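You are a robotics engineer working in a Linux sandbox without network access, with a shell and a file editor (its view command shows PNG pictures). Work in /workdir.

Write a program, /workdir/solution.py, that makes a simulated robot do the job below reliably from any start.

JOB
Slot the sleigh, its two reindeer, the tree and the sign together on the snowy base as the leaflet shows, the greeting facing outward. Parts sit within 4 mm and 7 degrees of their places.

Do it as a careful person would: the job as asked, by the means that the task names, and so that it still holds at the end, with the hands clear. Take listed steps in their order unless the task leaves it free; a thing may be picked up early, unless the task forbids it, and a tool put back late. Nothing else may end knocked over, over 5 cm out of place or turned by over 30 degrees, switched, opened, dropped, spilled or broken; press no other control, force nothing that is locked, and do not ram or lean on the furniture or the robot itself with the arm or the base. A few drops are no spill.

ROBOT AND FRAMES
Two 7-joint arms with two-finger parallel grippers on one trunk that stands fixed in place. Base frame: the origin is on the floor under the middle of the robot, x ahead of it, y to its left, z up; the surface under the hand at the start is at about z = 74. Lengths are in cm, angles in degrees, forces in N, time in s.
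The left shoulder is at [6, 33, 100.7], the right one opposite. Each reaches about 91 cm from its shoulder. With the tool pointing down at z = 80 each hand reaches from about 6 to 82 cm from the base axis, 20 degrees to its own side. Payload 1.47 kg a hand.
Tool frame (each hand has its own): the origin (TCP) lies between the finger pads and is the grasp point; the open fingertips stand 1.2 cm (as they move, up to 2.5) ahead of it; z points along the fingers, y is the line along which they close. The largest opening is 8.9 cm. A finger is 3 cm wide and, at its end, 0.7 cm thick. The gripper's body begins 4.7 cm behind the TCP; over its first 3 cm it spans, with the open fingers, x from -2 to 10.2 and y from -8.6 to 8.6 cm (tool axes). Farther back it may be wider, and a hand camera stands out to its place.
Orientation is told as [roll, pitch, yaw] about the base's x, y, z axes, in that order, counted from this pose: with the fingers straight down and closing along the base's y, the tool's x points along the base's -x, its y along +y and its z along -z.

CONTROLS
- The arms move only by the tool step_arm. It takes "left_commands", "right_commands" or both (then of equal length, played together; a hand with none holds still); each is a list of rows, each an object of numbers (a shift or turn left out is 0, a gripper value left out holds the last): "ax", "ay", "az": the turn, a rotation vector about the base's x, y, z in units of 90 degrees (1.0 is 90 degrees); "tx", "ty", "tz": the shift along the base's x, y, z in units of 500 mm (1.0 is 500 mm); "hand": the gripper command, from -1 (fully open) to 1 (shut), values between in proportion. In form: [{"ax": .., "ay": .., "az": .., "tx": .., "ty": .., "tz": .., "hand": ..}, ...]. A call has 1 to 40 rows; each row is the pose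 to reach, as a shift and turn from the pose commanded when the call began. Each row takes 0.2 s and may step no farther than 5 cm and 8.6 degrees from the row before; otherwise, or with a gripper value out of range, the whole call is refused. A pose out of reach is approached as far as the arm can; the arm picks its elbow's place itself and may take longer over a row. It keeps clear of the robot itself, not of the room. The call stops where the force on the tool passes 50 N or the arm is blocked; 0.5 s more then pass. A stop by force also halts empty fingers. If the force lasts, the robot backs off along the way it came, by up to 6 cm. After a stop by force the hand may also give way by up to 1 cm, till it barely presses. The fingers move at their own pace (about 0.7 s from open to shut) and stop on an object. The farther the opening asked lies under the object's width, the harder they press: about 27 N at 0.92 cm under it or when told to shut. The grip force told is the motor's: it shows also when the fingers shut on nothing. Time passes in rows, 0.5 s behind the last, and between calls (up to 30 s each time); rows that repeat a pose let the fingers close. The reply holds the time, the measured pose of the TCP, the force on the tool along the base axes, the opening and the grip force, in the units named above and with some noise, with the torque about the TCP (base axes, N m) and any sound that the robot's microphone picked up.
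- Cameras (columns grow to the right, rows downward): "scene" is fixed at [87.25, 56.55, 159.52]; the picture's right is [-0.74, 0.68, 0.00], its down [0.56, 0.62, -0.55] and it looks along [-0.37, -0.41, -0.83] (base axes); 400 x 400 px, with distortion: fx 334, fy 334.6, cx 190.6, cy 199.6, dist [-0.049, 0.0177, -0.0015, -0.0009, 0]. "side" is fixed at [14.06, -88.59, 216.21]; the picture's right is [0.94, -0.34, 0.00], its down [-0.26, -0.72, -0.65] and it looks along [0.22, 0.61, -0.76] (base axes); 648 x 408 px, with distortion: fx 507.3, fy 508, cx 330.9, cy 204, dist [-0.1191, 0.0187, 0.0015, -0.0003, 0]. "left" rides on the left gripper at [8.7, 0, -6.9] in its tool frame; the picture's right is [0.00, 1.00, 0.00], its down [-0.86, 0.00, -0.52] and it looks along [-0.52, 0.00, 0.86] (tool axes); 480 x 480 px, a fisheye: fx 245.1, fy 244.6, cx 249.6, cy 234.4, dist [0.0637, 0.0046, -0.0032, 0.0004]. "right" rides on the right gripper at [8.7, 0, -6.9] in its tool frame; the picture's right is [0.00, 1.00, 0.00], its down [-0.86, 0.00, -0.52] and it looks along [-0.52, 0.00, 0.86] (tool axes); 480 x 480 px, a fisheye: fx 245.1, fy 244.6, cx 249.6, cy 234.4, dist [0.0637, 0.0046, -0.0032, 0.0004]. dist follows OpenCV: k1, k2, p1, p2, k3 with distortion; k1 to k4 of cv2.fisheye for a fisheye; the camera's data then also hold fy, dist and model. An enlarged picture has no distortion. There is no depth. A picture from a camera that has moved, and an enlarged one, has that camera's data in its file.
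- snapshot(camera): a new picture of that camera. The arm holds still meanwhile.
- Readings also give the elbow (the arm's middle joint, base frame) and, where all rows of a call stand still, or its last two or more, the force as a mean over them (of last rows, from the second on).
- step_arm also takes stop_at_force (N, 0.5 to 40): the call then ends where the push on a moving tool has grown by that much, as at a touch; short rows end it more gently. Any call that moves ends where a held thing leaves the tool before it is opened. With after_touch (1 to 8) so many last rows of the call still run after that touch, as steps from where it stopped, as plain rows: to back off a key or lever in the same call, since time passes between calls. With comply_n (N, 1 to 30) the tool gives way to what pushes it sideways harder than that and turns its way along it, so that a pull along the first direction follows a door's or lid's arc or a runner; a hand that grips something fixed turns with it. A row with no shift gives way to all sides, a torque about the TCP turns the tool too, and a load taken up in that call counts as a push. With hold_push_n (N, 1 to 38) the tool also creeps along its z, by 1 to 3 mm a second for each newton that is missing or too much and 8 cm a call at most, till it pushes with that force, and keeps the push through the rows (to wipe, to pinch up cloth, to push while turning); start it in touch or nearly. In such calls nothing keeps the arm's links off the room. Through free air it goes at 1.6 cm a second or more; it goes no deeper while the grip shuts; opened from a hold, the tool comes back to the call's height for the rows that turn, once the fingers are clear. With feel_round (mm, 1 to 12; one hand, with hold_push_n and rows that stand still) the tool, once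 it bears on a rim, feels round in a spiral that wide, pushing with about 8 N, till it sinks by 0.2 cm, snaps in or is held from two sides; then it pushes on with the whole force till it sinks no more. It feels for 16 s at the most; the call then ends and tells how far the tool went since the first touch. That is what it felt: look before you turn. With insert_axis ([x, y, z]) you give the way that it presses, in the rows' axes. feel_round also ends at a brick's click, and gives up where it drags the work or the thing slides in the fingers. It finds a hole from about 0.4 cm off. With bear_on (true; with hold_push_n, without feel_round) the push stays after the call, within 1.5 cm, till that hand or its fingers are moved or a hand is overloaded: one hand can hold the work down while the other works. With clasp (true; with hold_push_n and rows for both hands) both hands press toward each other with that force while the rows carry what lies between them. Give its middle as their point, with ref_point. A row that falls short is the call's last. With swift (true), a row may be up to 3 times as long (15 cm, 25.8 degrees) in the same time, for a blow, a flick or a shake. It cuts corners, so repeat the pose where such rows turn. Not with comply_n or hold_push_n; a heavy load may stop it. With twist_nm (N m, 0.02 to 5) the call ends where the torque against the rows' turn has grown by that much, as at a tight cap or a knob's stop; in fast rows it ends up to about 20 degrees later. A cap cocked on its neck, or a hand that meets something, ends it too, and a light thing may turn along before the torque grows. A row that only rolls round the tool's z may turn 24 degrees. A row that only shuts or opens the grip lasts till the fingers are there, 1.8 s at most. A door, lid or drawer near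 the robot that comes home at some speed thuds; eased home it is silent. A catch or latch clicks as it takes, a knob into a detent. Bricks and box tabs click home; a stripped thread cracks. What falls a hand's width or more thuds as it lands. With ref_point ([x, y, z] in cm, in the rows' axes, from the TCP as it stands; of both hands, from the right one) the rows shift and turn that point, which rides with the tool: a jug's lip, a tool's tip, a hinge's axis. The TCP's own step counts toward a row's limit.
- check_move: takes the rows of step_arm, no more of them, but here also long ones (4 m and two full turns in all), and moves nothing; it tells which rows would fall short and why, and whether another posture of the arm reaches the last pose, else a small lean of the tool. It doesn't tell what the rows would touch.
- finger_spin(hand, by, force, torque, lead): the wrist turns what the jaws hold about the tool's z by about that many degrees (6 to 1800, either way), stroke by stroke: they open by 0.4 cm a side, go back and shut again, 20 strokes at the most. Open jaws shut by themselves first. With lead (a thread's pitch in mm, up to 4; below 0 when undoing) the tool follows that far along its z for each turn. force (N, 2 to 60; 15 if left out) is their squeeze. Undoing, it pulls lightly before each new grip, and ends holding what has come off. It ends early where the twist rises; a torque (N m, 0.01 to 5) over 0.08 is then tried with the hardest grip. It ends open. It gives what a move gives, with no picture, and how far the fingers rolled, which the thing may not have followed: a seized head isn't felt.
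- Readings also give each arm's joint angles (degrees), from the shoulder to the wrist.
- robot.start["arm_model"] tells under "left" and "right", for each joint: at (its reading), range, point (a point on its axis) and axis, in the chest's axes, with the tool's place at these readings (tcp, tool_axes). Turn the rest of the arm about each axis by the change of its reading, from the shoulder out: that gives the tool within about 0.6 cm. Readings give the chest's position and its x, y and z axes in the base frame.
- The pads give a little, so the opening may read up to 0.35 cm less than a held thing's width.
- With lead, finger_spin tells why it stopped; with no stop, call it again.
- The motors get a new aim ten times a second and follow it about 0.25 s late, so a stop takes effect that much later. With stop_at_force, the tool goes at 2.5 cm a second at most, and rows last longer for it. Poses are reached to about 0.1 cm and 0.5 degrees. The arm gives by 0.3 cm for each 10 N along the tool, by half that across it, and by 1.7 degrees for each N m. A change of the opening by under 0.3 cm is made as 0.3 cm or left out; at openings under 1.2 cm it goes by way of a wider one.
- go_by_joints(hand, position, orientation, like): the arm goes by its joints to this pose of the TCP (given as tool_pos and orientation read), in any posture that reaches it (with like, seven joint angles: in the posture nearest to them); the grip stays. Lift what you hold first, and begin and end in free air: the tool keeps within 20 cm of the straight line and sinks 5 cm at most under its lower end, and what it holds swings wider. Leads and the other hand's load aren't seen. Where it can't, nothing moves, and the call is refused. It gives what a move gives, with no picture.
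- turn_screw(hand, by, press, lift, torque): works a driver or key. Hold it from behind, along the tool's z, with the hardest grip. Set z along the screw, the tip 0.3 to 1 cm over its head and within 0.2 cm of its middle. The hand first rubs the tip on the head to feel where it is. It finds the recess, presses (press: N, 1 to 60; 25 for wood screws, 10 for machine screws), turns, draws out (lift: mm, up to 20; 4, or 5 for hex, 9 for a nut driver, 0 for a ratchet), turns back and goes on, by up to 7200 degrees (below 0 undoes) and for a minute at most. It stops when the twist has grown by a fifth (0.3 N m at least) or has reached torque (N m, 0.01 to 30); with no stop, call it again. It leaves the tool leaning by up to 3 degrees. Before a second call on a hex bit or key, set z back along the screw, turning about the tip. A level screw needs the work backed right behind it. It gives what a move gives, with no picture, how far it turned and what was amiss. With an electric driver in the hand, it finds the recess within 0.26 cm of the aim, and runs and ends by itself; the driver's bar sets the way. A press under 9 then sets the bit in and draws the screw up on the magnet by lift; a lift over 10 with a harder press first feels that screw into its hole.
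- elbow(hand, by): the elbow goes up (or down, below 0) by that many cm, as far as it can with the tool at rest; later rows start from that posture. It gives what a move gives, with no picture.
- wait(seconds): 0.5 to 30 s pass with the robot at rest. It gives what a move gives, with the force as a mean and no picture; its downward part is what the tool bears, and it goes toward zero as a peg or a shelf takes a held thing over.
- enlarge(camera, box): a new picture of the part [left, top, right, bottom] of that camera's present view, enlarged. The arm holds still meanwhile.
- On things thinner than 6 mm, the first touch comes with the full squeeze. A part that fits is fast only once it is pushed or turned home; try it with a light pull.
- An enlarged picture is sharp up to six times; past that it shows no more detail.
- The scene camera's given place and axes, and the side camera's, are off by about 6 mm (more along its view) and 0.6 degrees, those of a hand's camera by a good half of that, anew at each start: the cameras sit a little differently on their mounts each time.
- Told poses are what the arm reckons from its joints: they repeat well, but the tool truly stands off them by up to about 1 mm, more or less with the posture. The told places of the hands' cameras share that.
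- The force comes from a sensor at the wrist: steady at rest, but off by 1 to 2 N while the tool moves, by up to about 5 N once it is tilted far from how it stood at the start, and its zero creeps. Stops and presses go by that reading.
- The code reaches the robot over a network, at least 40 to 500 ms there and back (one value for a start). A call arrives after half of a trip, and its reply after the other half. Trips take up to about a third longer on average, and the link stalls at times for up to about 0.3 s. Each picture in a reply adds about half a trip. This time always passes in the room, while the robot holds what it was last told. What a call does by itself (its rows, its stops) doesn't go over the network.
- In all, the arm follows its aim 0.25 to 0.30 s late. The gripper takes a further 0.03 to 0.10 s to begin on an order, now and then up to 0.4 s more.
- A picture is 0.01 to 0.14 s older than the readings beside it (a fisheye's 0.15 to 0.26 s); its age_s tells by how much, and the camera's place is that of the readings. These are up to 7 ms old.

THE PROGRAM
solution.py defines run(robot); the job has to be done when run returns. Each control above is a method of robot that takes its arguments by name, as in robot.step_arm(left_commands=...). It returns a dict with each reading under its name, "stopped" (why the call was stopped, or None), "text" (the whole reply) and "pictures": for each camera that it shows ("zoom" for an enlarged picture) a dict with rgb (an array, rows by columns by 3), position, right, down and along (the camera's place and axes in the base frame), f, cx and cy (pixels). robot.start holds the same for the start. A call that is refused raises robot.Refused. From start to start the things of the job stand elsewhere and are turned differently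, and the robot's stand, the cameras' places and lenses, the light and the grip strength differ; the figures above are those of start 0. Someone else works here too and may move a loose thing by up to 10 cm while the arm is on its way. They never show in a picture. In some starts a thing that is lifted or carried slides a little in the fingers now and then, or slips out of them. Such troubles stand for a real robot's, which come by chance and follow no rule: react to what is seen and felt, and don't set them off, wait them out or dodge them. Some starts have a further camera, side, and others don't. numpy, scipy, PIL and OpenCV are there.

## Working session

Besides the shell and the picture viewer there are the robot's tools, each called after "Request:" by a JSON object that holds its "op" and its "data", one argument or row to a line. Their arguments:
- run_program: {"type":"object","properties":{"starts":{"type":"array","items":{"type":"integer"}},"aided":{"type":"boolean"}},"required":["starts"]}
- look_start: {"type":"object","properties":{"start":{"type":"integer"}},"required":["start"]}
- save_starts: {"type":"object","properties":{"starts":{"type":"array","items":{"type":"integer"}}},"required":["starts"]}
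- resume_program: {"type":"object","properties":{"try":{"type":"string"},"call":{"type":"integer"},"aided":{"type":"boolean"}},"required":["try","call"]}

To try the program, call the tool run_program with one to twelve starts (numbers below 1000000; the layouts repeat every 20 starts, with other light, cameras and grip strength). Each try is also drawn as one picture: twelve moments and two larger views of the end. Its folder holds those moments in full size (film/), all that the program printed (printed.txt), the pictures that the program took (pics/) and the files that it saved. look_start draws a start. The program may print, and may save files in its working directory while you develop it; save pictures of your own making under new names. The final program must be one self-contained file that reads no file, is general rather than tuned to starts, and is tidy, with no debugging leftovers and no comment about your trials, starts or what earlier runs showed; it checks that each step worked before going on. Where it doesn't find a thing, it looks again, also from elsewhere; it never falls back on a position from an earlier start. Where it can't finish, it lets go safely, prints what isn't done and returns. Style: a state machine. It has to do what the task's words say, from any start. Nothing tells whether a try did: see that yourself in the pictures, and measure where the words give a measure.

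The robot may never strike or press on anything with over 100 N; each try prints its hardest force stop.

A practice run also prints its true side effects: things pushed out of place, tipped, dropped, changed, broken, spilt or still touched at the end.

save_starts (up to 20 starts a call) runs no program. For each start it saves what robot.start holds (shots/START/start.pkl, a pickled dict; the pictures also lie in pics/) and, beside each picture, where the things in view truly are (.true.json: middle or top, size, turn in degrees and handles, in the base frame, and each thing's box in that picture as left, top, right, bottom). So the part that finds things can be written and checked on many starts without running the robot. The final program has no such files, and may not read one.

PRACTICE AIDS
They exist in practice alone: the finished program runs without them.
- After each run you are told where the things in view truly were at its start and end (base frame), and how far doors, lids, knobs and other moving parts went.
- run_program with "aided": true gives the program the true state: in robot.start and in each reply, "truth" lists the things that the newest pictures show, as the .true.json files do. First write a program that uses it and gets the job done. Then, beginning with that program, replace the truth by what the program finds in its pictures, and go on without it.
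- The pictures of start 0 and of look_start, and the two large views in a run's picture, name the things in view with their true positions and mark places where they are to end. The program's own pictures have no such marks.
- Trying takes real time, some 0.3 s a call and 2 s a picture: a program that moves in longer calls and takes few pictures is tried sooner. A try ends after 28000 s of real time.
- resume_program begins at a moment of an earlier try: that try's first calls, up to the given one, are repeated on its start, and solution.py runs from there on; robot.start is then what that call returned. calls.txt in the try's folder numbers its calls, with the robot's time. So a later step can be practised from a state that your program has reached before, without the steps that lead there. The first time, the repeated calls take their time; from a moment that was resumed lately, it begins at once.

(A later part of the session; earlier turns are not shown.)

View /workdir/tmp/m_scene.png

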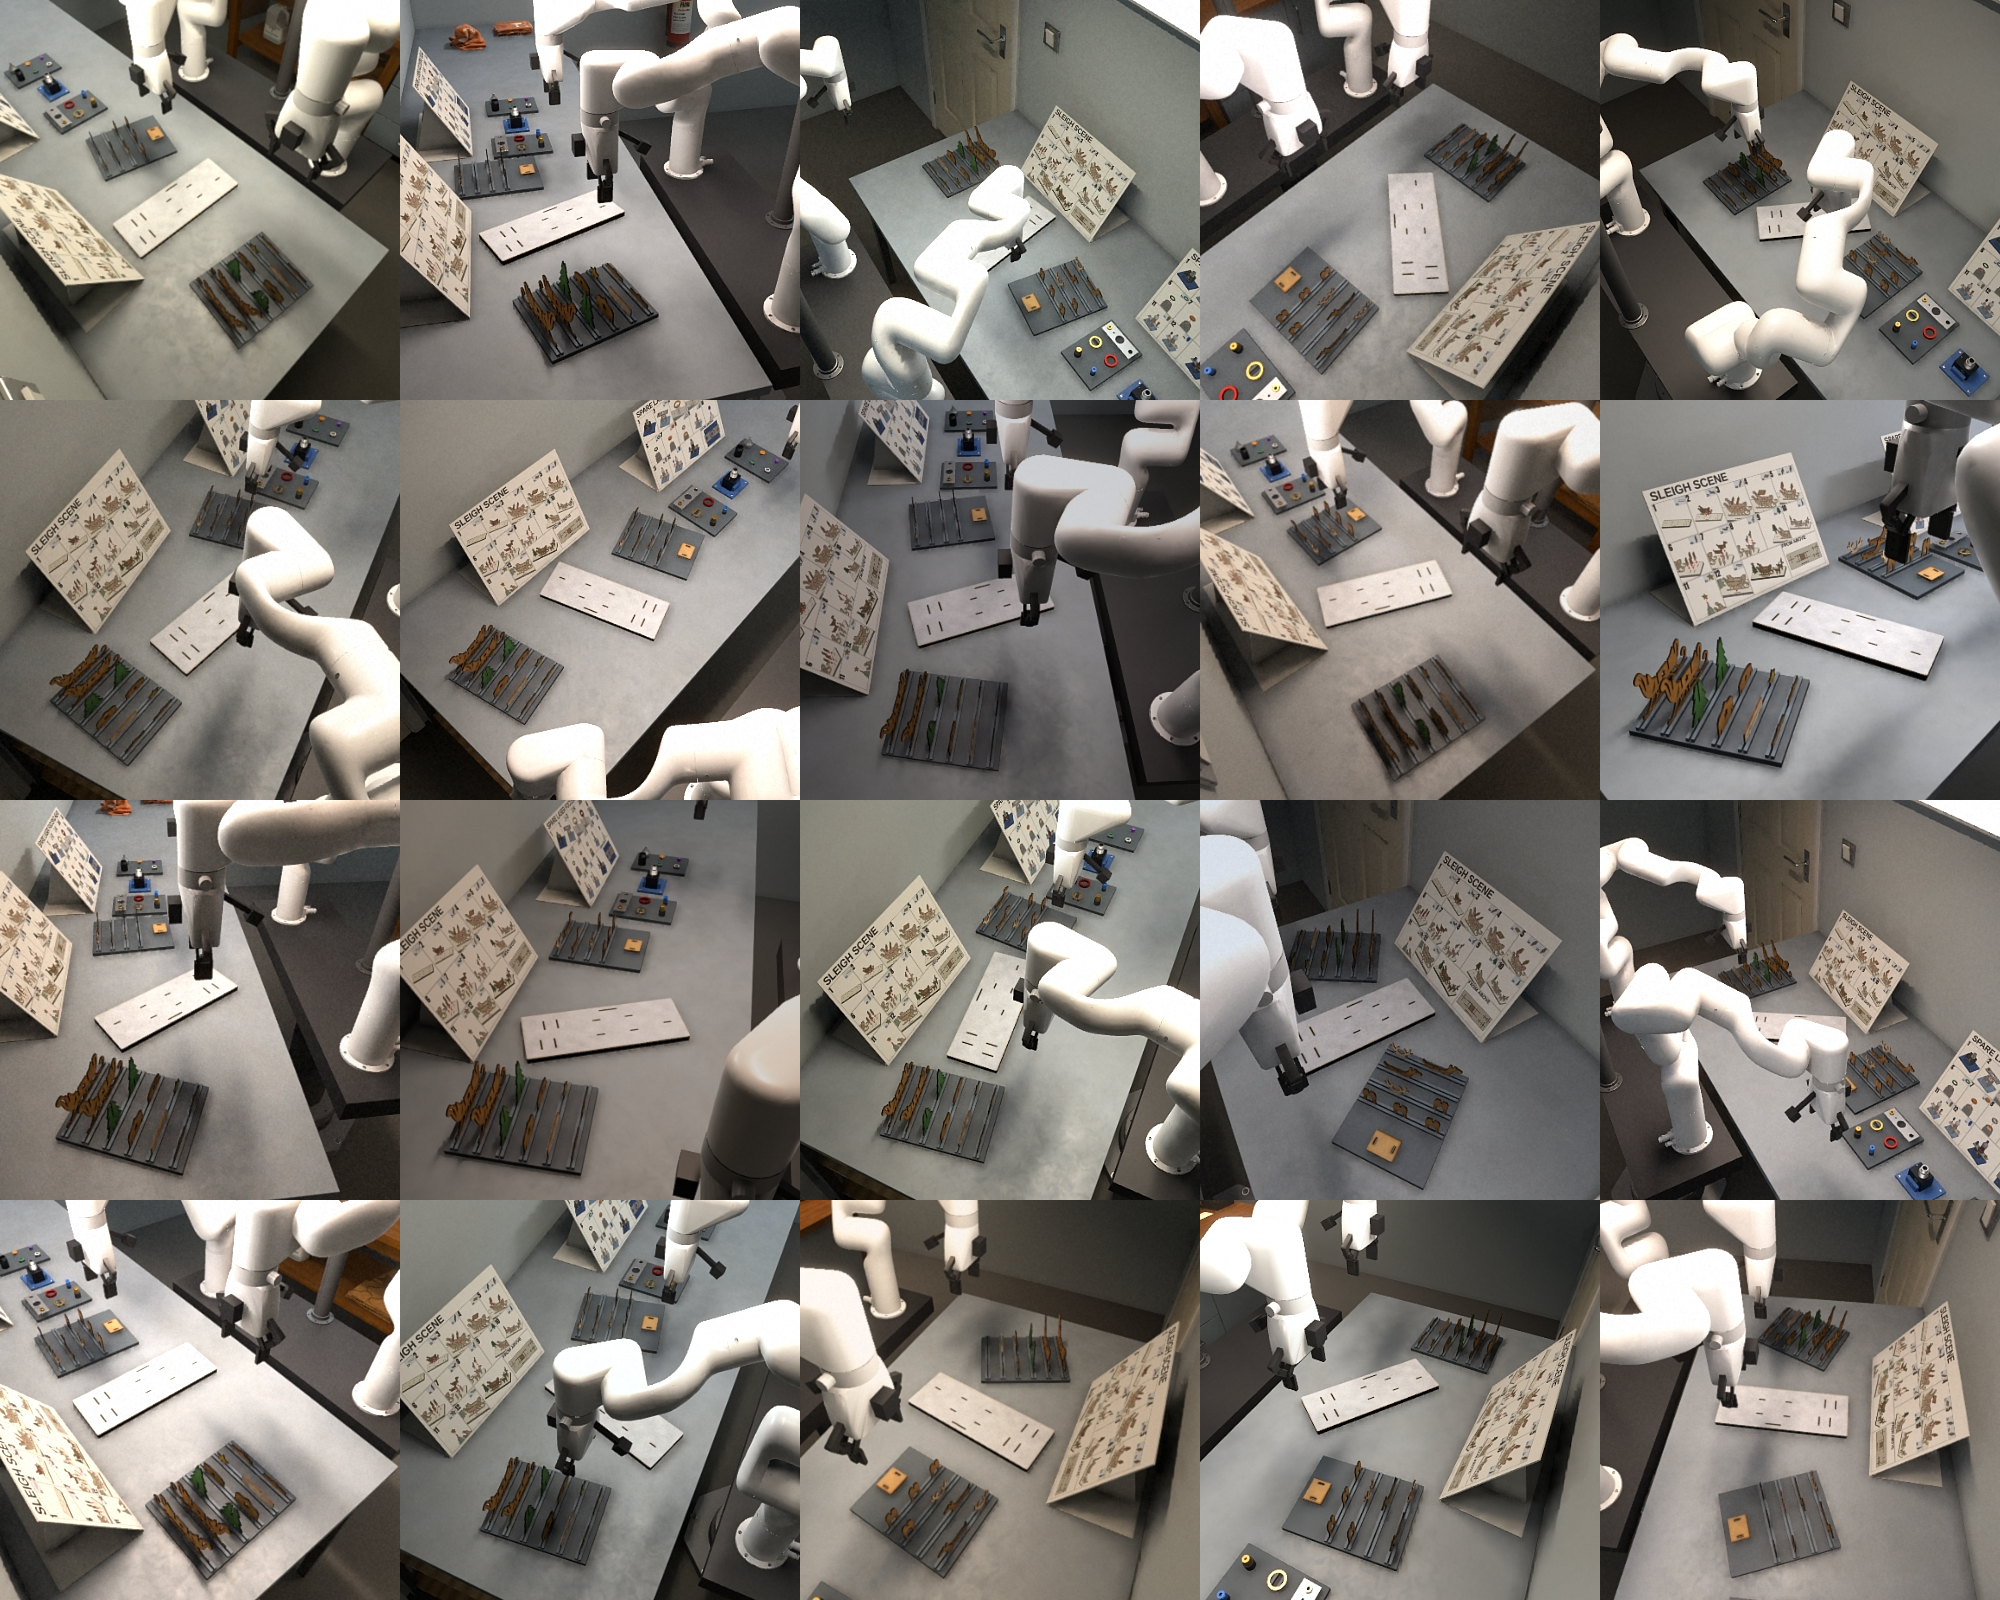

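View /workdir/tmp/m_right.png

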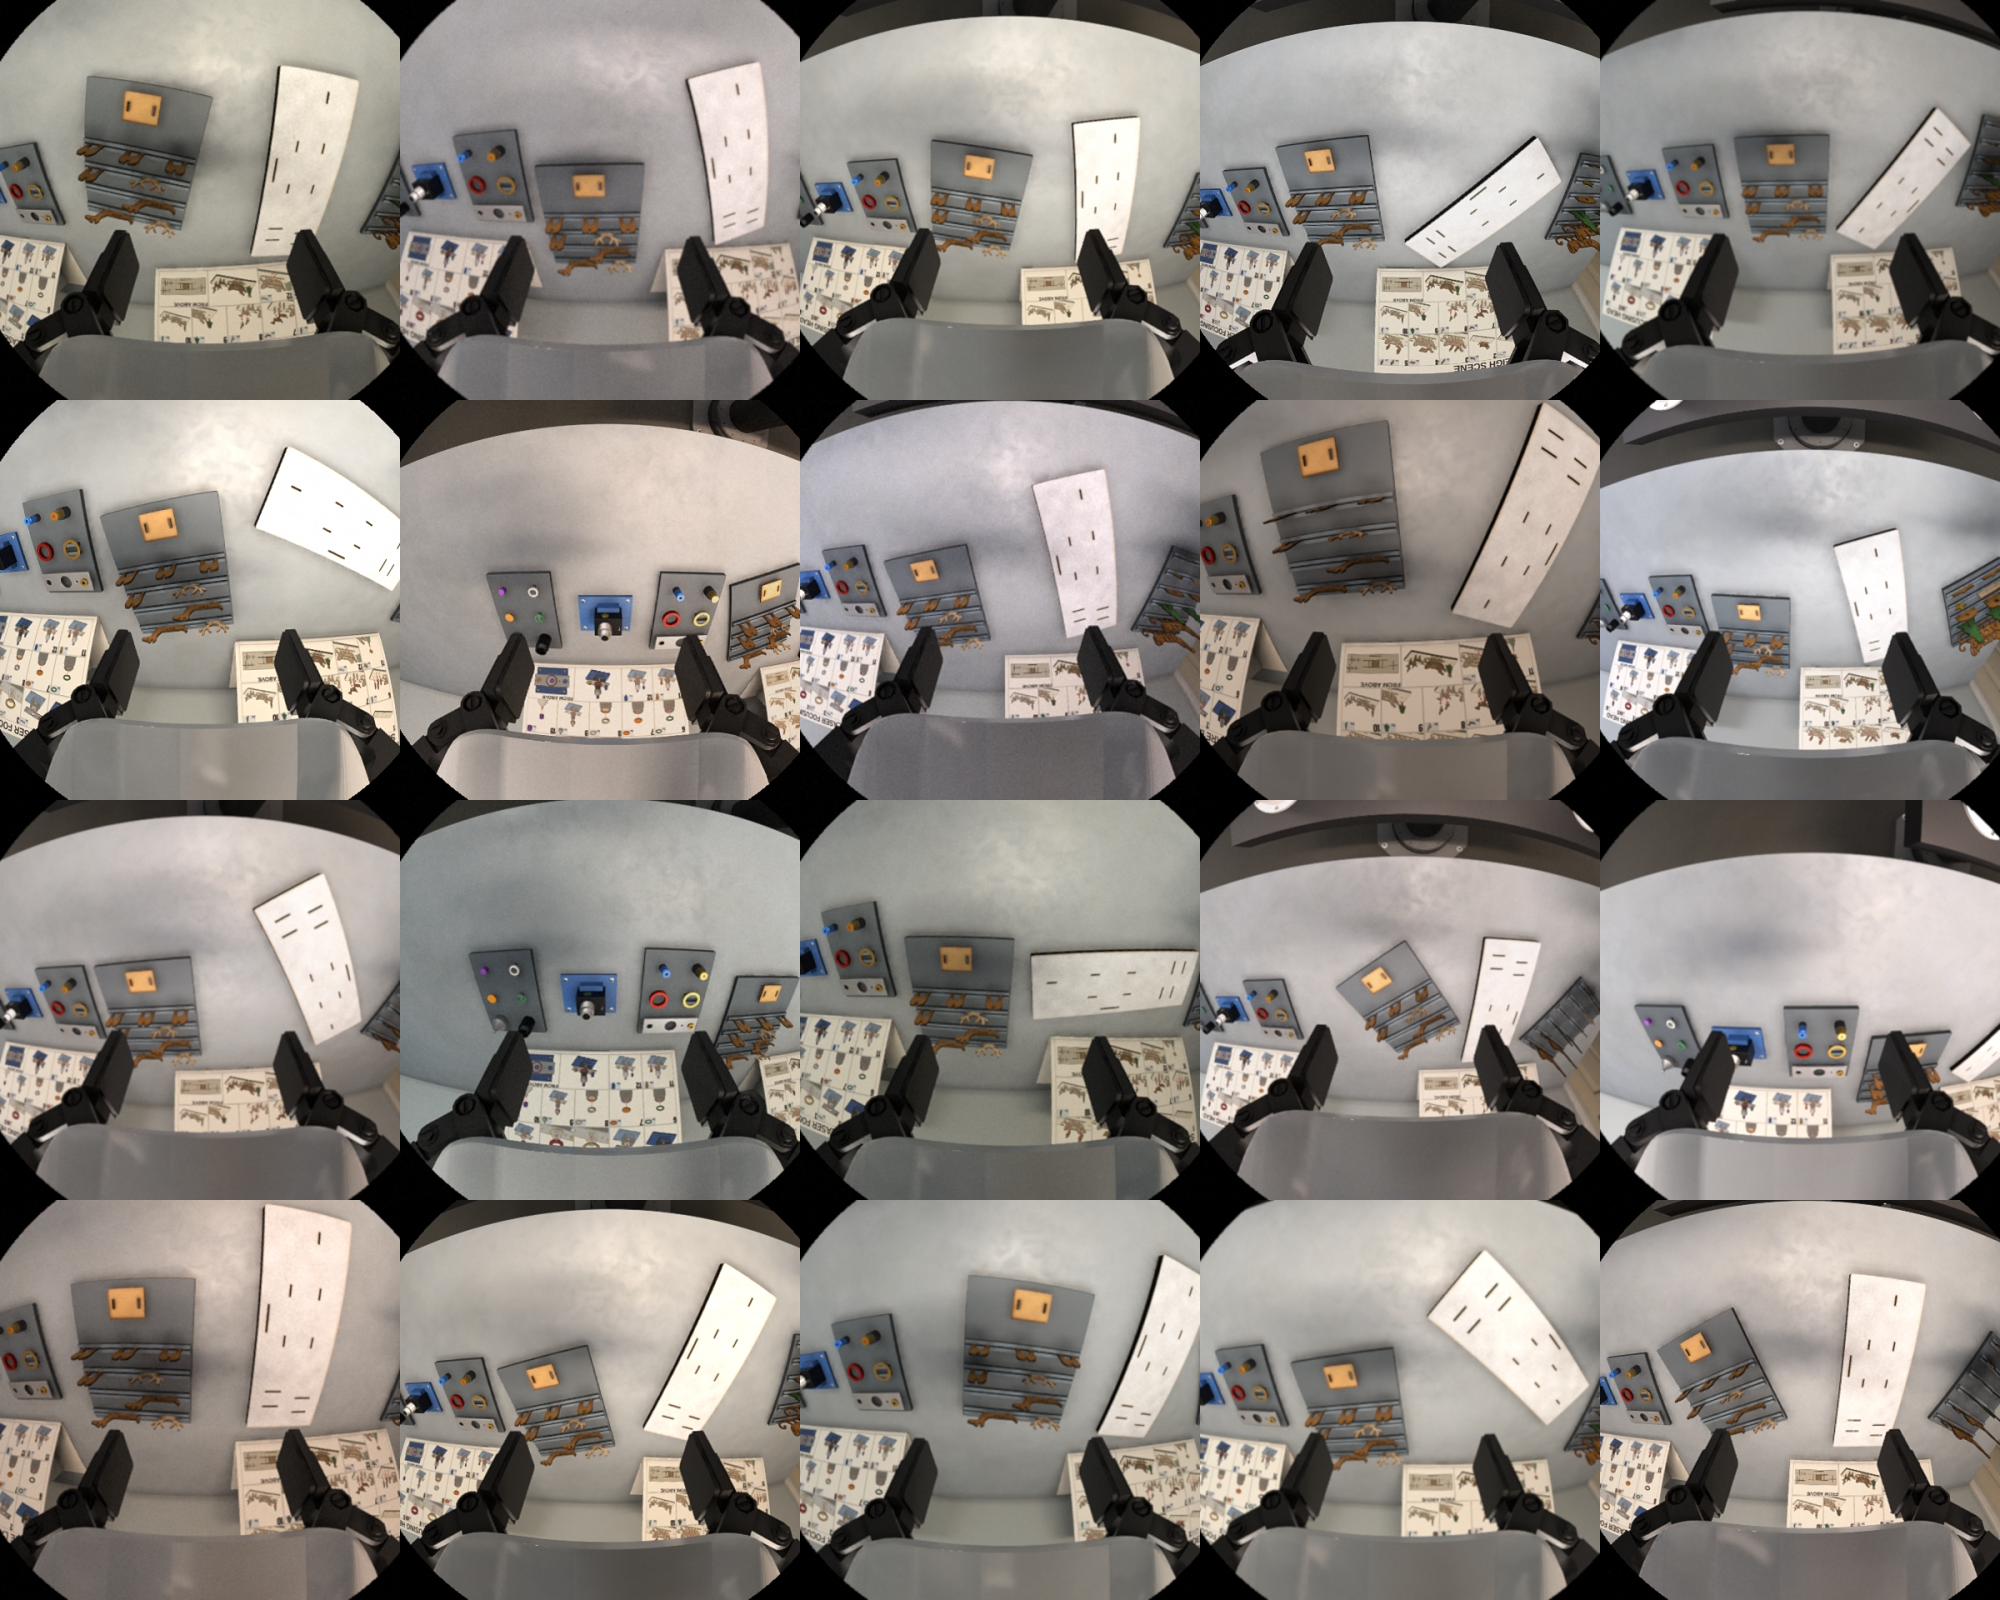

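```bash
cd /workdir; mkdir -p dev; cat > dev/base0.py <<'EOF'
import numpy as np, cv2, pickle, time, json
from scipy.spatial.transform import Rotation as Rot
R0=np.diag([-1.,1,-1])
def ori(r,p,y): return Rot.from_euler('xyz',[r,p,y],degrees=True).as_matrix()@R0
class X:
    def __init__(s,robot):
        s.r=robot; s.last=robot.start; s.n=0
    def pose(s,h):
        return np.array(s.last[h+'_tool_pos']), ori(*s.last[h+'_orientation'])
    def move(s,h,p,R=None,hand=None,step=4.0,**kw):
        p0,Ra=s.pose(h)
        if R is None: R=Ra
        d=np.array(p)-p0; w=Rot.from_matrix(R@Ra.T).as_rotvec(degrees=True)
        n=int(max(1,np.ceil(np.linalg.norm(d)/step),np.ceil(np.linalg.norm(w)/8)))
        rows=[]
        for i in list(range(1,n+1))+[n]:
            a=i/n
            row=dict(tx=d[0]*a/50,ty=d[1]*a/50,tz=d[2]*a/50,ax=w[0]*a/90,ay=w[1]*a/90,az=w[2]*a/90)
            if hand is not None: row['hand']=hand
            rows.append(row)
        t=time.time()
        s.last=s.r.step_arm(**{h+'_commands':rows},**kw)
        print('move',h,np.round(p,2),'->',s.last[h+'_tool_pos'],s.last[h+'_orientation'],s.last['stopped'],list(s.last.get('pictures',{})),round(time.time()-t,2))
        return s.last
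    def snap(s,cam,name):
        r=s.r.snapshot(camera=cam); p=r['pictures'][cam]
        pickle.dump(dict(p),open(name+'.pkl','wb')); return p
    def zoom(s,cam,box,name):
        t=time.time()
        r=s.r.enlarge(camera=cam,box=box); p=r['pictures']['zoom']
        print('zoom',name,box,{k:(v.shape if k=='rgb' else v) for k,v in p.items()},round(time.time()-t,2))
        pickle.dump(dict(p),open(name+'.pkl','wb')); return p
EOF
cat dev/base0.py > solution.py; cat >> solution.py <<'EOF'
def run(robot):
    x=X(robot)
    print([a for a in dir(robot) if not a.startswith('_')])
    print(robot.start.get('truth'))
    r=x.move('right',[58,8,112],ori(0,-65,0))
    print(r['text']); print(list(r))
    x.snap('right','leaf')
    x.zoom('right',[90,30,390,330],'leafz')
    x.zoom('right',[200,150,280,230],'leafz2')
    x.zoom('right',[200,150,320,210],'leafz3')
EOF
```

```text
(no output)
```

Request:
{"op": "run_program", "data": {
  "starts": [0],
  "aided": true
}}

```text
start 0: the program ran to its end; ended at 3 s after 5 calls; force stops 0; side effects: none; picture: runs/002_start0/film.png
truly, at the start (base frame, cm): snowy base middle [53.9, 12.2, 74.8], turned -1.0 degrees; sleigh wall middle [62.7, 43.4, 80.5], turned -96.0 degrees; seat bearer middle [45.7, 50.3, 76.5], turned -96.0 degrees; sleigh wall middle [67.1, 43.0, 80.5], turned -96.0 degrees; seat bearer middle [44.7, 40.4, 76.5], turned -96.0 degrees; sleigh backrest middle [54.4, 49.5, 78.1], turned -96.0 degrees; sleigh dashboard middle [53.4, 39.5, 77.3], turned -96.0 degrees; sleigh seat middle [41.2, -14.6, 76.3], turned -104.0 degrees; short tree half middle [58.8, 49.0, 79.6], turned -96.0 degrees; tall tree half middle [57.8, 39.1, 80.3], turned -96.0 degrees; tree star middle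 [48.9, 38.2, 77.2], turned -96.0 degrees; greeting sign middle [50.0, 48.9, 76.8], turned -96.0 degrees; reindeer body middle [57.5, -15.0, 77.9], turned -104.0 degrees; reindeer leg piece middle [49.7, -9.6, 78.2], turned -104.0 degrees; reindeer leg piece middle [48.0, -16.4, 78.2], turned -104.0 degrees; antler piece middle [53.0, -14.5, 77.6], turned -104.0 degrees
truly, at the end (base frame, cm): snowy base middle [53.9, 12.2, 74.8], turned -1.0 degrees; sleigh wall middle [62.7, 43.4, 80.5], turned -96.0 degrees; seat bearer middle [45.7, 50.3, 76.5], turned -96.0 degrees; sleigh wall middle [67.1, 43.0, 80.5], turned -96.0 degrees; seat bearer middle [44.7, 40.4, 76.5], turned -96.0 degrees; sleigh backrest middle [54.4, 49.5, 78.1], turned -96.0 degrees; sleigh dashboard middle [53.4, 39.5, 77.3], turned -96.0 degrees; sleigh seat middle [41.2, -14.6, 76.3], turned -104.0 degrees; short tree half middle [58.8, 49.0, 79.6], turned -96.0 degrees; tall tree half middle [57.8, 39.1, 80.3], turned -96.0 degrees; tree star middle [48.9, 38.2, 77.2], turned -96.0 degrees; greeting sign middle [50.0, 48.9, 76.8], turned -96.0 degrees; reindeer body middle [57.5, -15.0, 77.9], turned -104.0 degrees; reindeer leg piece middle [49.7, -9.6, 78.2], turned -104.0 degrees; reindeer leg piece middle [48.0, -16.4, 78.2], turned -104.0 degrees; antler piece middle [53.0, -14.5, 77.6], turned -104.0 degrees
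: [3.0, 5.7, 0.3], 'yaw': -104.0, 'tilt': 90, 'foot_top_z': [75.3, 81.0]}, {'name': 'reindeer leg piece', 'centre': [48.0, -16.4, 78.2], 'size': [3.0, 5.7, 0.3], 'yaw': -104.0, 'tilt': 90, 'foot_top_z': [75.3, 81.0]}, {'name': 'antler piece', 'centre': [53.0, -14.5, 77.6], 'size': [5.8, 4.5, 0.3], 'yaw': -104.0, 'tilt': 90, 'foot_top_z': [75.3, 79.8]}]
move right [ 58   8 112] -> [58.04, 7.95, 112.02] [-0.2, -64.9, 0.0] None [] 3.03
t: 2.6
left_tool_pos: [43.3, 37.51, 108.65]
left_orientation: [0.2, -0.2, -0.1]
left_wrist_force: [0.0, -0.1, 0.1]
left_wrist_torque: [0.02, 0.0, 0.0]
left_width: 8.88
left_grasp_force: 0.1
left_joint angles: [-65.5, -31.0, 43.9, 116.4, 20.9, 86.9, 152.8]
left_elbow: [4.41, 20.7, 127.81]
right_tool_pos: [58.04, 7.95, 112.02]
right_orientation: [-0.2, -64.9, 0.0]
right_wrist_force: [-0.5, 0.7, -0.7]
right_wrist_torque: [-0.05, -0.13, -0.1]
right_width: 8.88
right_grasp_force: 0.0
right_joint angles: [37.1, 10.3, 12.4, 101.5, -77.6, 46.1, -83.7]
right_elbow: [13.48, -25.89, 128.6]
right joints allow a turn about the tool's z of: [250.0, -90.0]
chest position: [0.01, 0.0, 100.7]
chest axes: [[1.0, 0.0, 0.0], [0.0, 1.0, 0.0], [0.0, 0.0, 1.0]]
['stopped', 'text', 't', 'left_tool_pos', 'left_orientation', 'left_wrist_force', 'left_wrist_torque', 'left_width', 'left_grasp_force', 'left_joint angles', 'left_elbow', 'right_tool_pos', 'right_orientation', 'right_wrist_force', 'right_wrist_torque', 'right_width', 'right_grasp_force', 'right_joint angles', 'right_elbow', "right joints allow a turn about the tool's z of", 'chest position', 'chest axes', 'truth', 'pictures']
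zoom leafz [90, 30, 390, 330] {'position': array([ 48.14,   8.03, 107.23]), 'right': array([ 2.4e-03,  1.0e+00, -9.0e-04]), 'down': array([-0.1045,  0.0011,  0.9946]), 'along': array([ 0.9946, -0.0023,  0.1045]), 'f': 274.7, 'cx': 259.8, 'cy': 343.0, 'age_s': 0.241, 'rgb': (480, 480, 3)} 0.69
zoom leafz2 [200, 150, 280, 230] {'position': array([ 48.14,   8.02, 107.22]), 'right': array([ 0.0025,  1.    , -0.001 ]), 'down': array([-0.1043,  0.0011,  0.9946]), 'along': array([ 0.9946, -0.0023,  0.1043]), 'f': 1400.6, 'cx': 297.6, 'cy': 505.1, 'age_s': 0.231, 'rgb': (480, 480, 3)} 0.61
zoom leafz3 [200, 150, 320, 210] {'position': array([ 48.13,   8.02, 107.22]), 'right': array([ 0.0025,  1.    , -0.001 ]), 'down': array([-0.1042,  0.0012,  0.9946]), 'along': array([ 0.9946, -0.0023,  0.1042]), 'f': 931.9, 'cx': 196.8, 'cy': 456.5, 'age_s': 0.221, 'rgb': (480, 480, 3)} 0.71
```

```bash
cd /workdir; ls -R runs/002_start0 | head -50; cat runs/002_start0/calls.txt | cut -c1-300; head -c 700 runs/002_start0/printed.txt
```

```text
runs/002_start0:
calls.txt
film
film.png
leaf.pkl
leafz.pkl
leafz2.pkl
leafz3.pkl
pics
printed.txt
solution.py

runs/002_start0/film:
00_0s.png
01_0s.png
02_0s.png
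03_0s.png
04_0s.png
05_0s.png
06_3s.png
07_3s.png
08_3s.png
09_3s.png
10_3s.png
11_3s.png

runs/002_start0/pics:
000_left.json
000_left.png
000_right.json
000_right.png
000_scene.json
000_scene.png
000_side.json
000_side.png
002_right.json
002_right.png
003_zoom.json
003_zoom.png
004_zoom.json
004_zoom.png
005_zoom.json
005_zoom.png
1 2.6 s step_arm
2 2.7 s snapshot
3 2.8 s enlarge
4 2.8 s enlarge
5 2.9 s enlarge
['Refused', 'start']
[{'name': 'snowy base', 'centre': [53.9, 12.2, 74.8], 'size': [38.0, 14.0, 1.6], 'yaw': -1.0, 'tilt': 0, 'foot_top_z': [74.0, 75.6]}, {'name': 'sleigh wall', 'centre': [62.7, 43.4, 80.5], 'size': [17.8, 10.3, 0.3], 'yaw': -96.0, 'tilt': 90, 'foot_top_z': [75.3, 85.6]}, {'name': 'seat bearer', 'centre': [45.7, 50.3, 76.5], 'size': [6.6, 2.3, 0.3], 'yaw': -96.0, 'tilt': 90, 'foot_top_z': [75.3, 77.6]}, {'name': 'sleigh wall', 'centre': [67.1, 43.0, 80.5], 'size': [17.8, 10.3, 0.3], 'yaw': -96.0, 'tilt': 90, 'foot_top_z': [75.3, 85.6]}, {'name': 'seat bearer', 'centre': [44.7, 40.4, 76.5], 'size': [6.6, 2.3, 0.3], 'yaw': -96.0, 'tilt': 90, 'foot_top_z': [75.3, 77.6]}, {'nam
```

View /workdir/runs/002_start0/film.png

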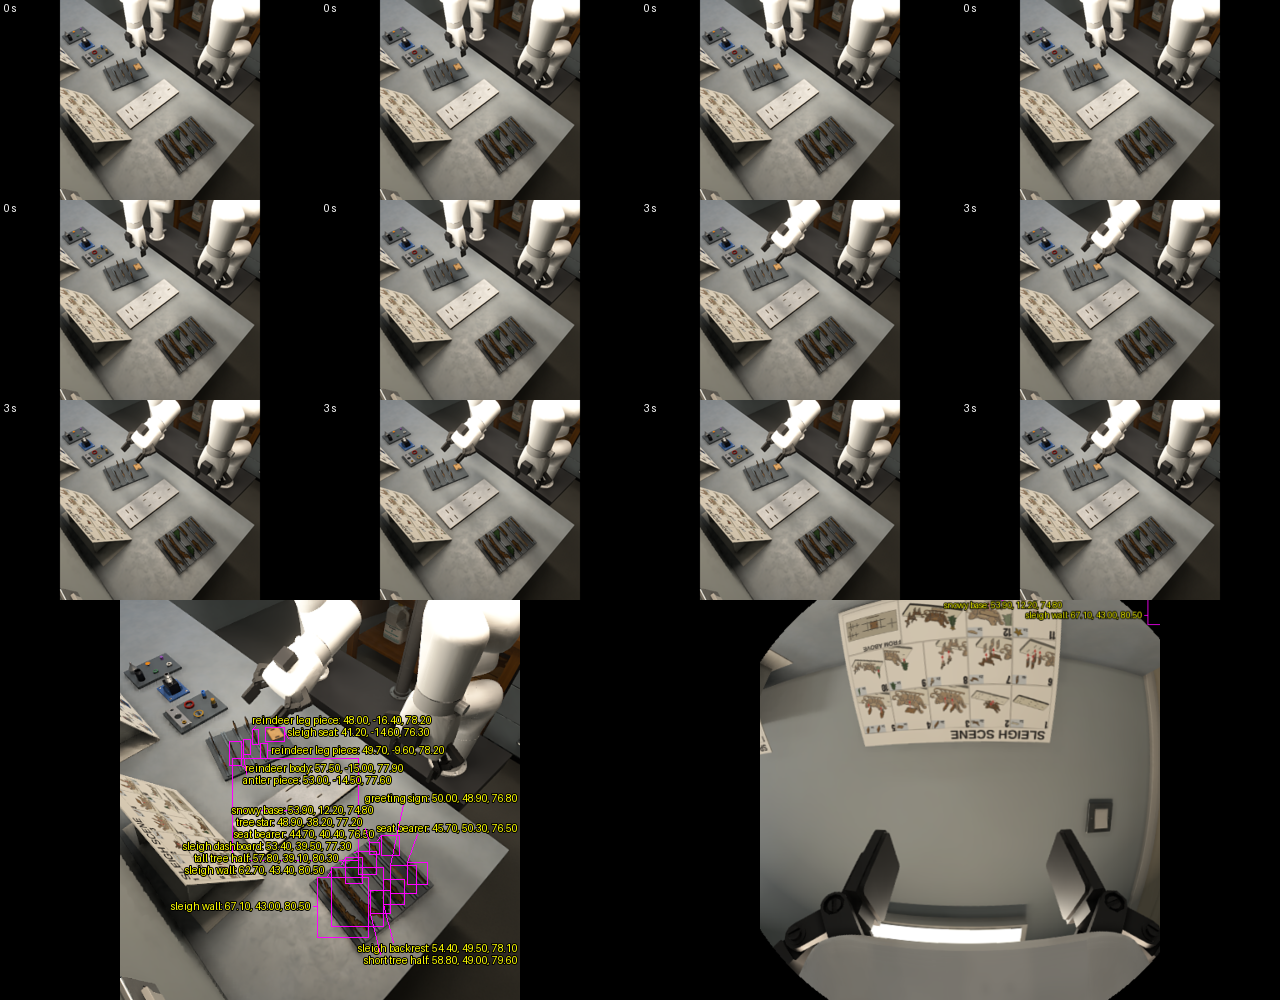

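```bash
cd /workdir; cat dev/base0.py > solution.py; cat >> solution.py <<'EOF'
def run(robot):
    x=X(robot)
    r=x.move('right',[66,9,106],ori(0,-42,0))
    x.snap('right','leaf')
    k=0
    for v in range(20,330,70):
        for u in range(70,420,70):
            x.zoom('right',[u,v,u+80,v+80],'leafz%02d'%k); k+=1
    x.move('right',[40,-12,100],ori(0,-30,-14))
    x.move('right',[43,-14,88],ori(0,-40,-14))
    x.snap('right','rrack')
    k=0
    for v in range(40,300,70):
        for u in range(110,380,70):
            x.zoom('right',[u,v,u+80,v+80],'rrackz%02d'%k); k+=1
    x.move('left',[42,46,92],ori(0,-40,-6))
    x.snap('left','lrack')
    k=0
    for v in range(40,300,70):
        for u in range(110,380,70):
            x.zoom('left',[u,v,u+80,v+80],'lrackz%02d'%k); k+=1
EOF
sed -i "s/print('zoom'.*/pass/" solution.py
```

```text
(no output)
```

Request:
{"op": "run_program", "data": {
  "starts": [0]
}}

```text
start 0: the program ran to its end; ended at 14 s after 64 calls; force stops 0; side effects: none; picture: runs/003_start0/film.png
truly, at the start (base frame, cm): snowy base middle [53.9, 12.2, 74.8], turned -1.0 degrees; sleigh wall middle [62.7, 43.4, 80.5], turned -96.0 degrees; seat bearer middle [45.7, 50.3, 76.5], turned -96.0 degrees; sleigh wall middle [67.1, 43.0, 80.5], turned -96.0 degrees; seat bearer middle [44.7, 40.4, 76.5], turned -96.0 degrees; sleigh backrest middle [54.4, 49.5, 78.1], turned -96.0 degrees; sleigh dashboard middle [53.4, 39.5, 77.3], turned -96.0 degrees; sleigh seat middle [41.2, -14.6, 76.3], turned -104.0 degrees; short tree half middle [58.8, 49.0, 79.6], turned -96.0 degrees; tall tree half middle [57.8, 39.1, 80.3], turned -96.0 degrees; tree star middle [48.9, 38.2, 77.2], turned -96.0 degrees;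 greeting sign middle [50.0, 48.9, 76.8], turned -96.0 degrees; reindeer body middle [57.5, -15.0, 77.9], turned -104.0 degrees; reindeer leg piece middle [49.7, -9.6, 78.2], turned -104.0 degrees; reindeer leg piece middle [48.0, -16.4, 78.2], turned -104.0 degrees; antler piece middle [53.0, -14.5, 77.6], turned -104.0 degrees
truly, at the end (base frame, cm): snowy base middle [53.9, 12.2, 74.8], turned -1.0 degrees; sleigh wall middle [62.7, 43.4, 80.5], turned -96.0 degrees; seat bearer middle [45.7, 50.3, 76.5], turned -96.0 degrees; sleigh wall middle [67.1, 43.0, 80.5], turned -96.0 degrees; seat bearer middle [44.7, 40.4, 76.5], turned -96.0 degrees; sleigh backrest middle [54.4, 49.5, 78.1], turned -96.0 degrees; sleigh dashboard middle [53.4, 39.5, 77.3], turned -96.0 degrees; sleigh seat middle [41.2, -14.6, 76.3], turned -104.0 degrees; short tree half middle [58.8, 49.0, 79.6], turned -96.0 degrees; tall tree half middle [57.8, 39.1, 80.3], turned -96.0 degrees; tree star middle [48.9, 38.2, 77.2], turned -96.0 degrees; greeting sign middle [50.0, 48.9, 76.8], turned -96.0 degrees; reindeer body middle [57.5, -15.0, 77.9], turned -104.0 degrees; reindeer leg piece middle [49.7, -9.6, 78.2], turned -104.0 degrees; reindeer leg piece middle [48.0, -16.4, 78.2], turned -104.0 degrees; antler piece middle [53.0, -14.5, 77.6], turned -104.0 degrees
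move right [ 66   9 106] -> [65.96, 8.98, 106.01] [0.2, -42.0, -0.3] None [] 1.55
move right [ 40 -12 100] -> [40.02, -11.98, 99.95] [0.0, -30.1, -13.7] None [] 2.67
move right [ 43 -14  88] -> [43.06, -14.01, 88.07] [-0.3, -39.8, -14.1] None [] 1.34
move left [42 46 92] -> [42.0, 45.97, 91.99] [-0.1, -39.9, -6.2] None [] 2.17
```

```bash
cd /workdir; cat > dev/stitch.py <<'EOF'
import pickle,glob,cv2,numpy as np,sys
def stitch(files,f=1400,maxn=1.3):
    ps=[pickle.load(open(a,'rb')) for a in files]
    lo=np.array([min(-p['cx']/p['f'] for p in ps),min(-p['cy']/p['f'] for p in ps)]).clip(-maxn,maxn)
    hi=np.array([max((480-p['cx'])/p['f'] for p in ps),max((480-p['cy'])/p['f'] for p in ps)]).clip(-maxn,maxn)
    W,H=((hi-lo)*f).astype(int)
    acc=np.zeros((H,W,3),np.float32); wt=np.zeros((H,W),np.float32)
    w0=np.minimum(np.arange(480)+1,480-np.arange(480)).astype(np.float32); w0=np.minimum(w0[:,None],w0[None])**2
    for p in ps:
        s=f/p['f']; M=np.array([[s,0,-p['cx']*s-lo[0]*f],[0,s,-p['cy']*s-lo[1]*f]])
        w=cv2.warpAffine(w0,M,(W,H)); acc+=cv2.warpAffine(p['rgb'].astype(np.float32),M,(W,H),borderMode=cv2.BORDER_REPLICATE)*w[...,None]; wt+=w
    q=dict(ps[0]); q.update(rgb=(acc/np.maximum(wt,1e-6)[...,None]).astype(np.uint8),f=f,cx=-lo[0]*f,cy=-lo[1]*f)
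    return q
if __name__=='__main__':
    for n in ['leaf','rrack','lrack']:
        q=stitch(sorted(glob.glob(f'runs/003_start0/{n}z*.pkl')))
        cv2.imwrite(f'tmp/{n}.png',q['rgb'][::-1,::-1,::-1]); print(q['rgb'].shape)
EOF
python3 dev/stitch.py
```

```text
(2952, 3330, 3)
(2205, 2357, 3)
(2205, 2357, 3)
```

View /workdir/tmp/leaf.png

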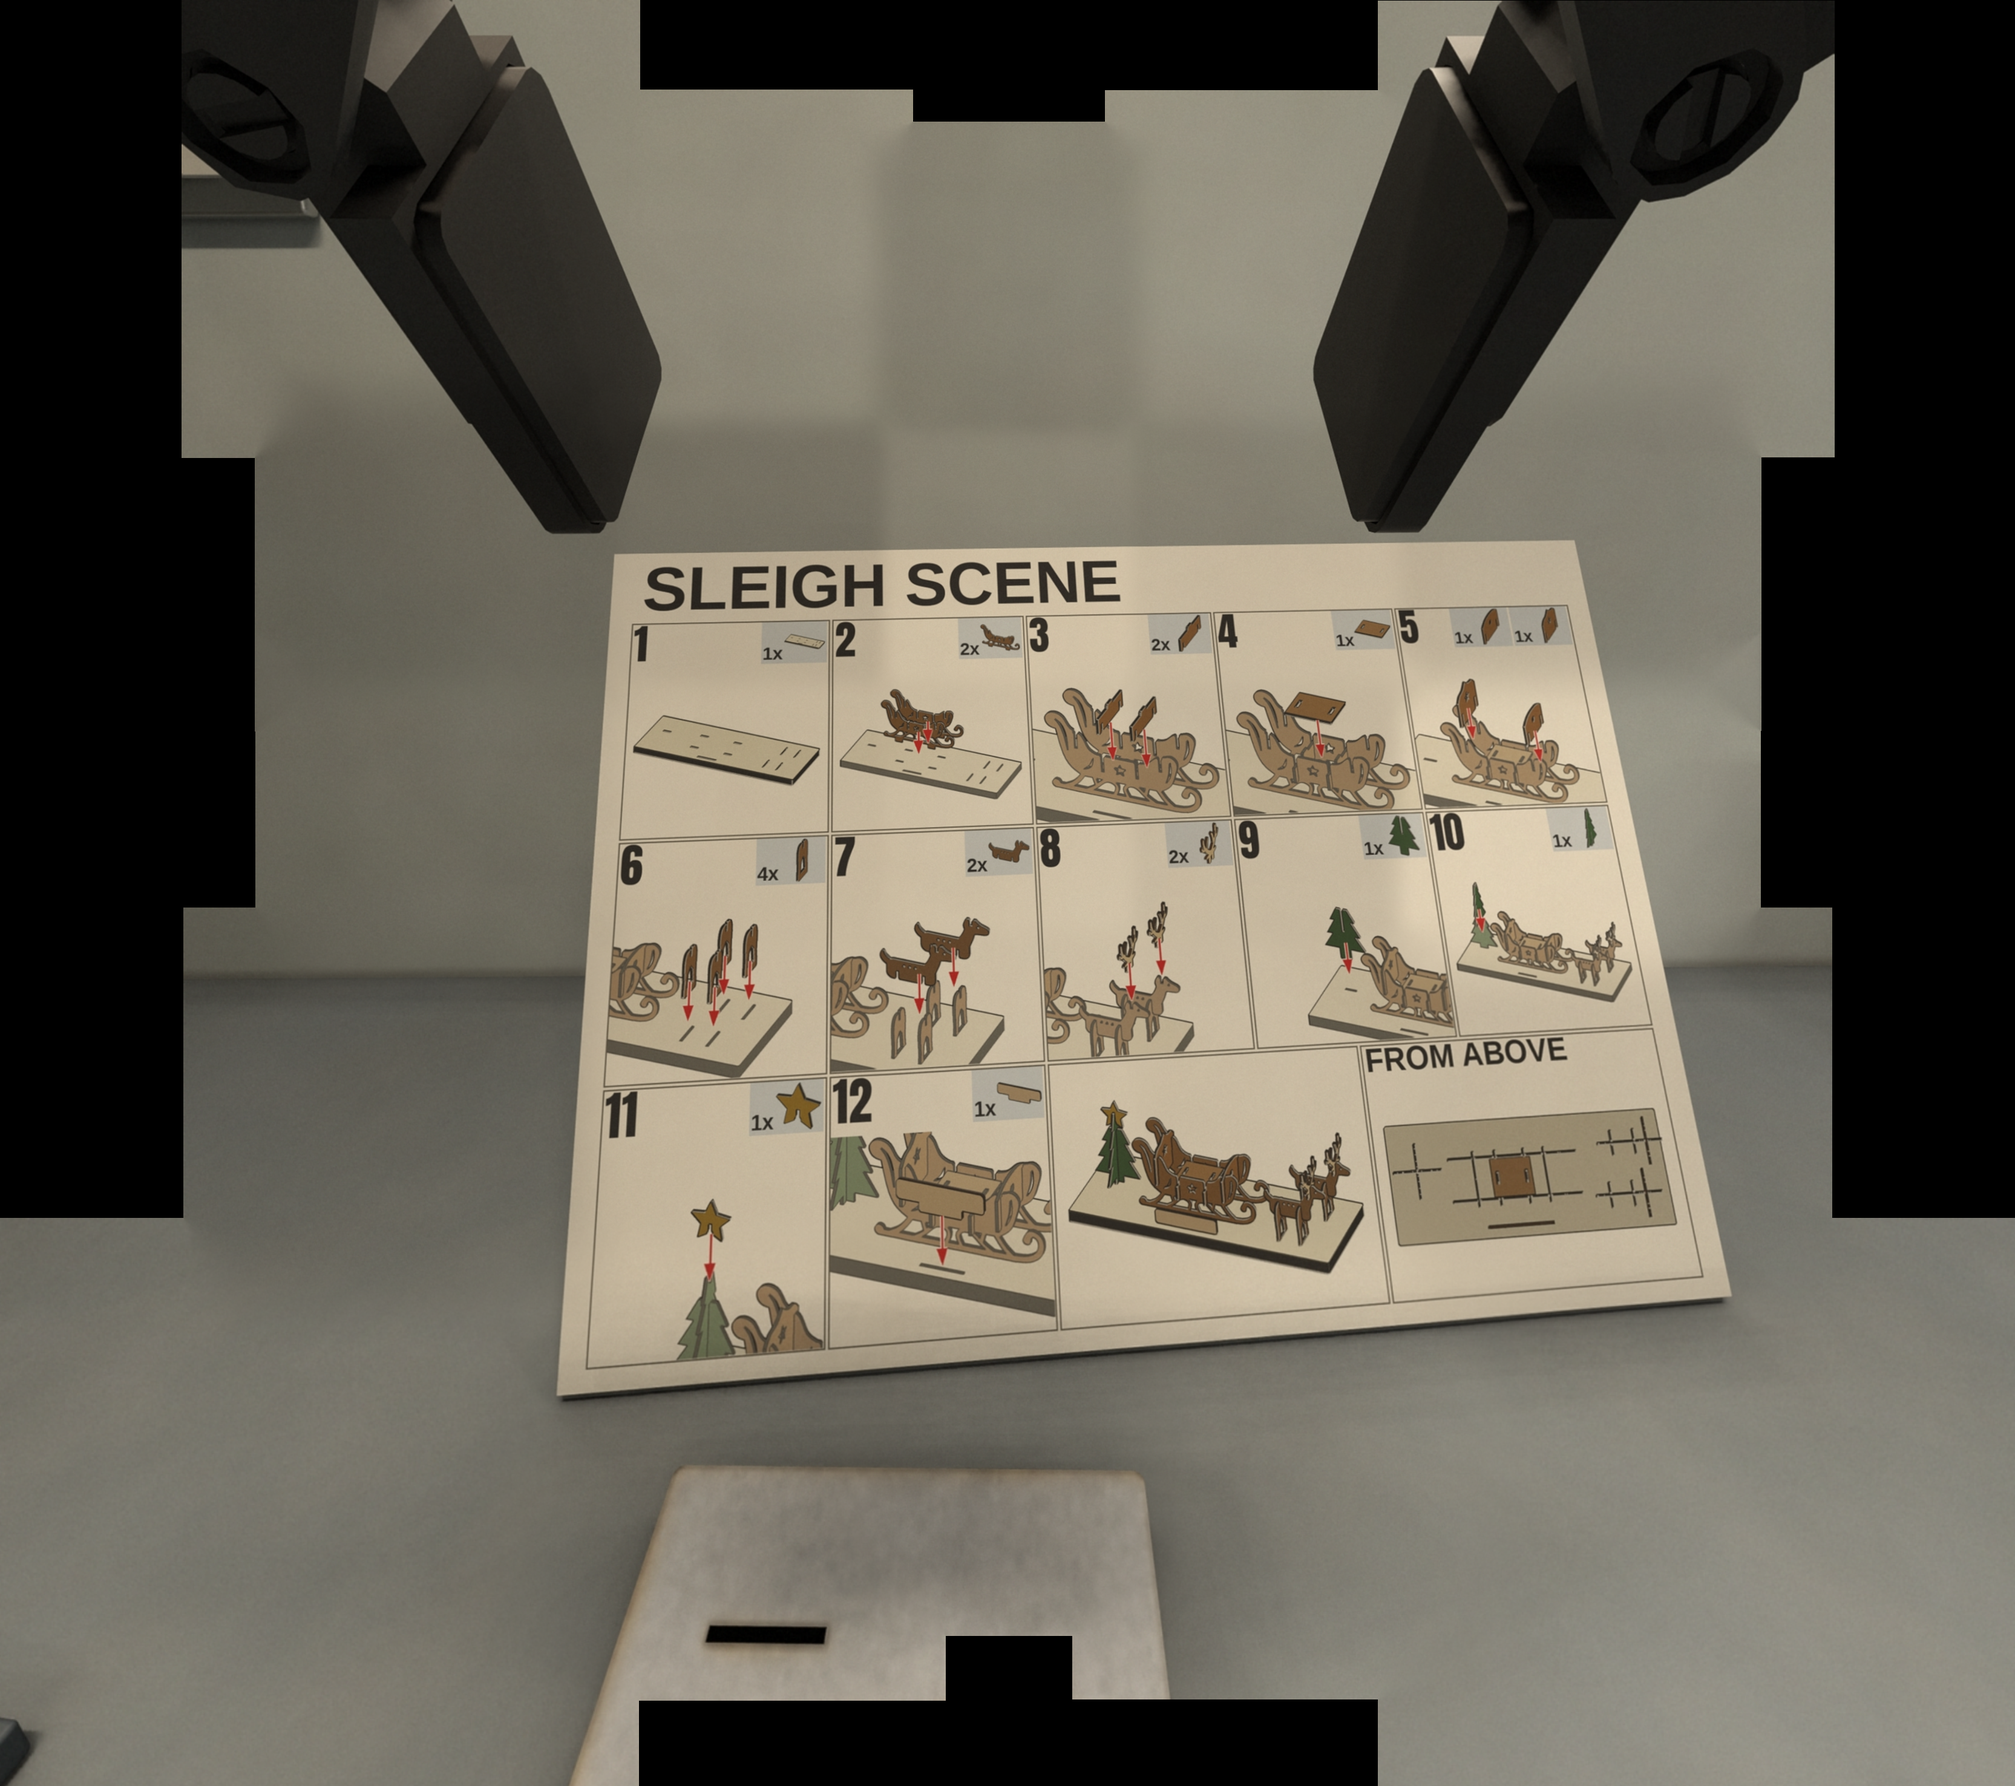

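```bash
cd /workdir; python3 -c "
import cv2
for n in ['rrack','lrack']:
    a=cv2.imread(f'tmp/{n}.png'); cv2.imwrite(f'tmp/{n}_s.png',cv2.resize(a[400:],None,fx=.6,fy=.6,interpolation=cv2.INTER_AREA))
a=cv2.imread('tmp/leaf.png'); cv2.imwrite('tmp/leaf_c.png',cv2.resize(a[1700:2200,1720:2850],None,fx=1.4,fy=1.4,interpolation=cv2.INTER_CUBIC))
"
```

```text
(no output)
```

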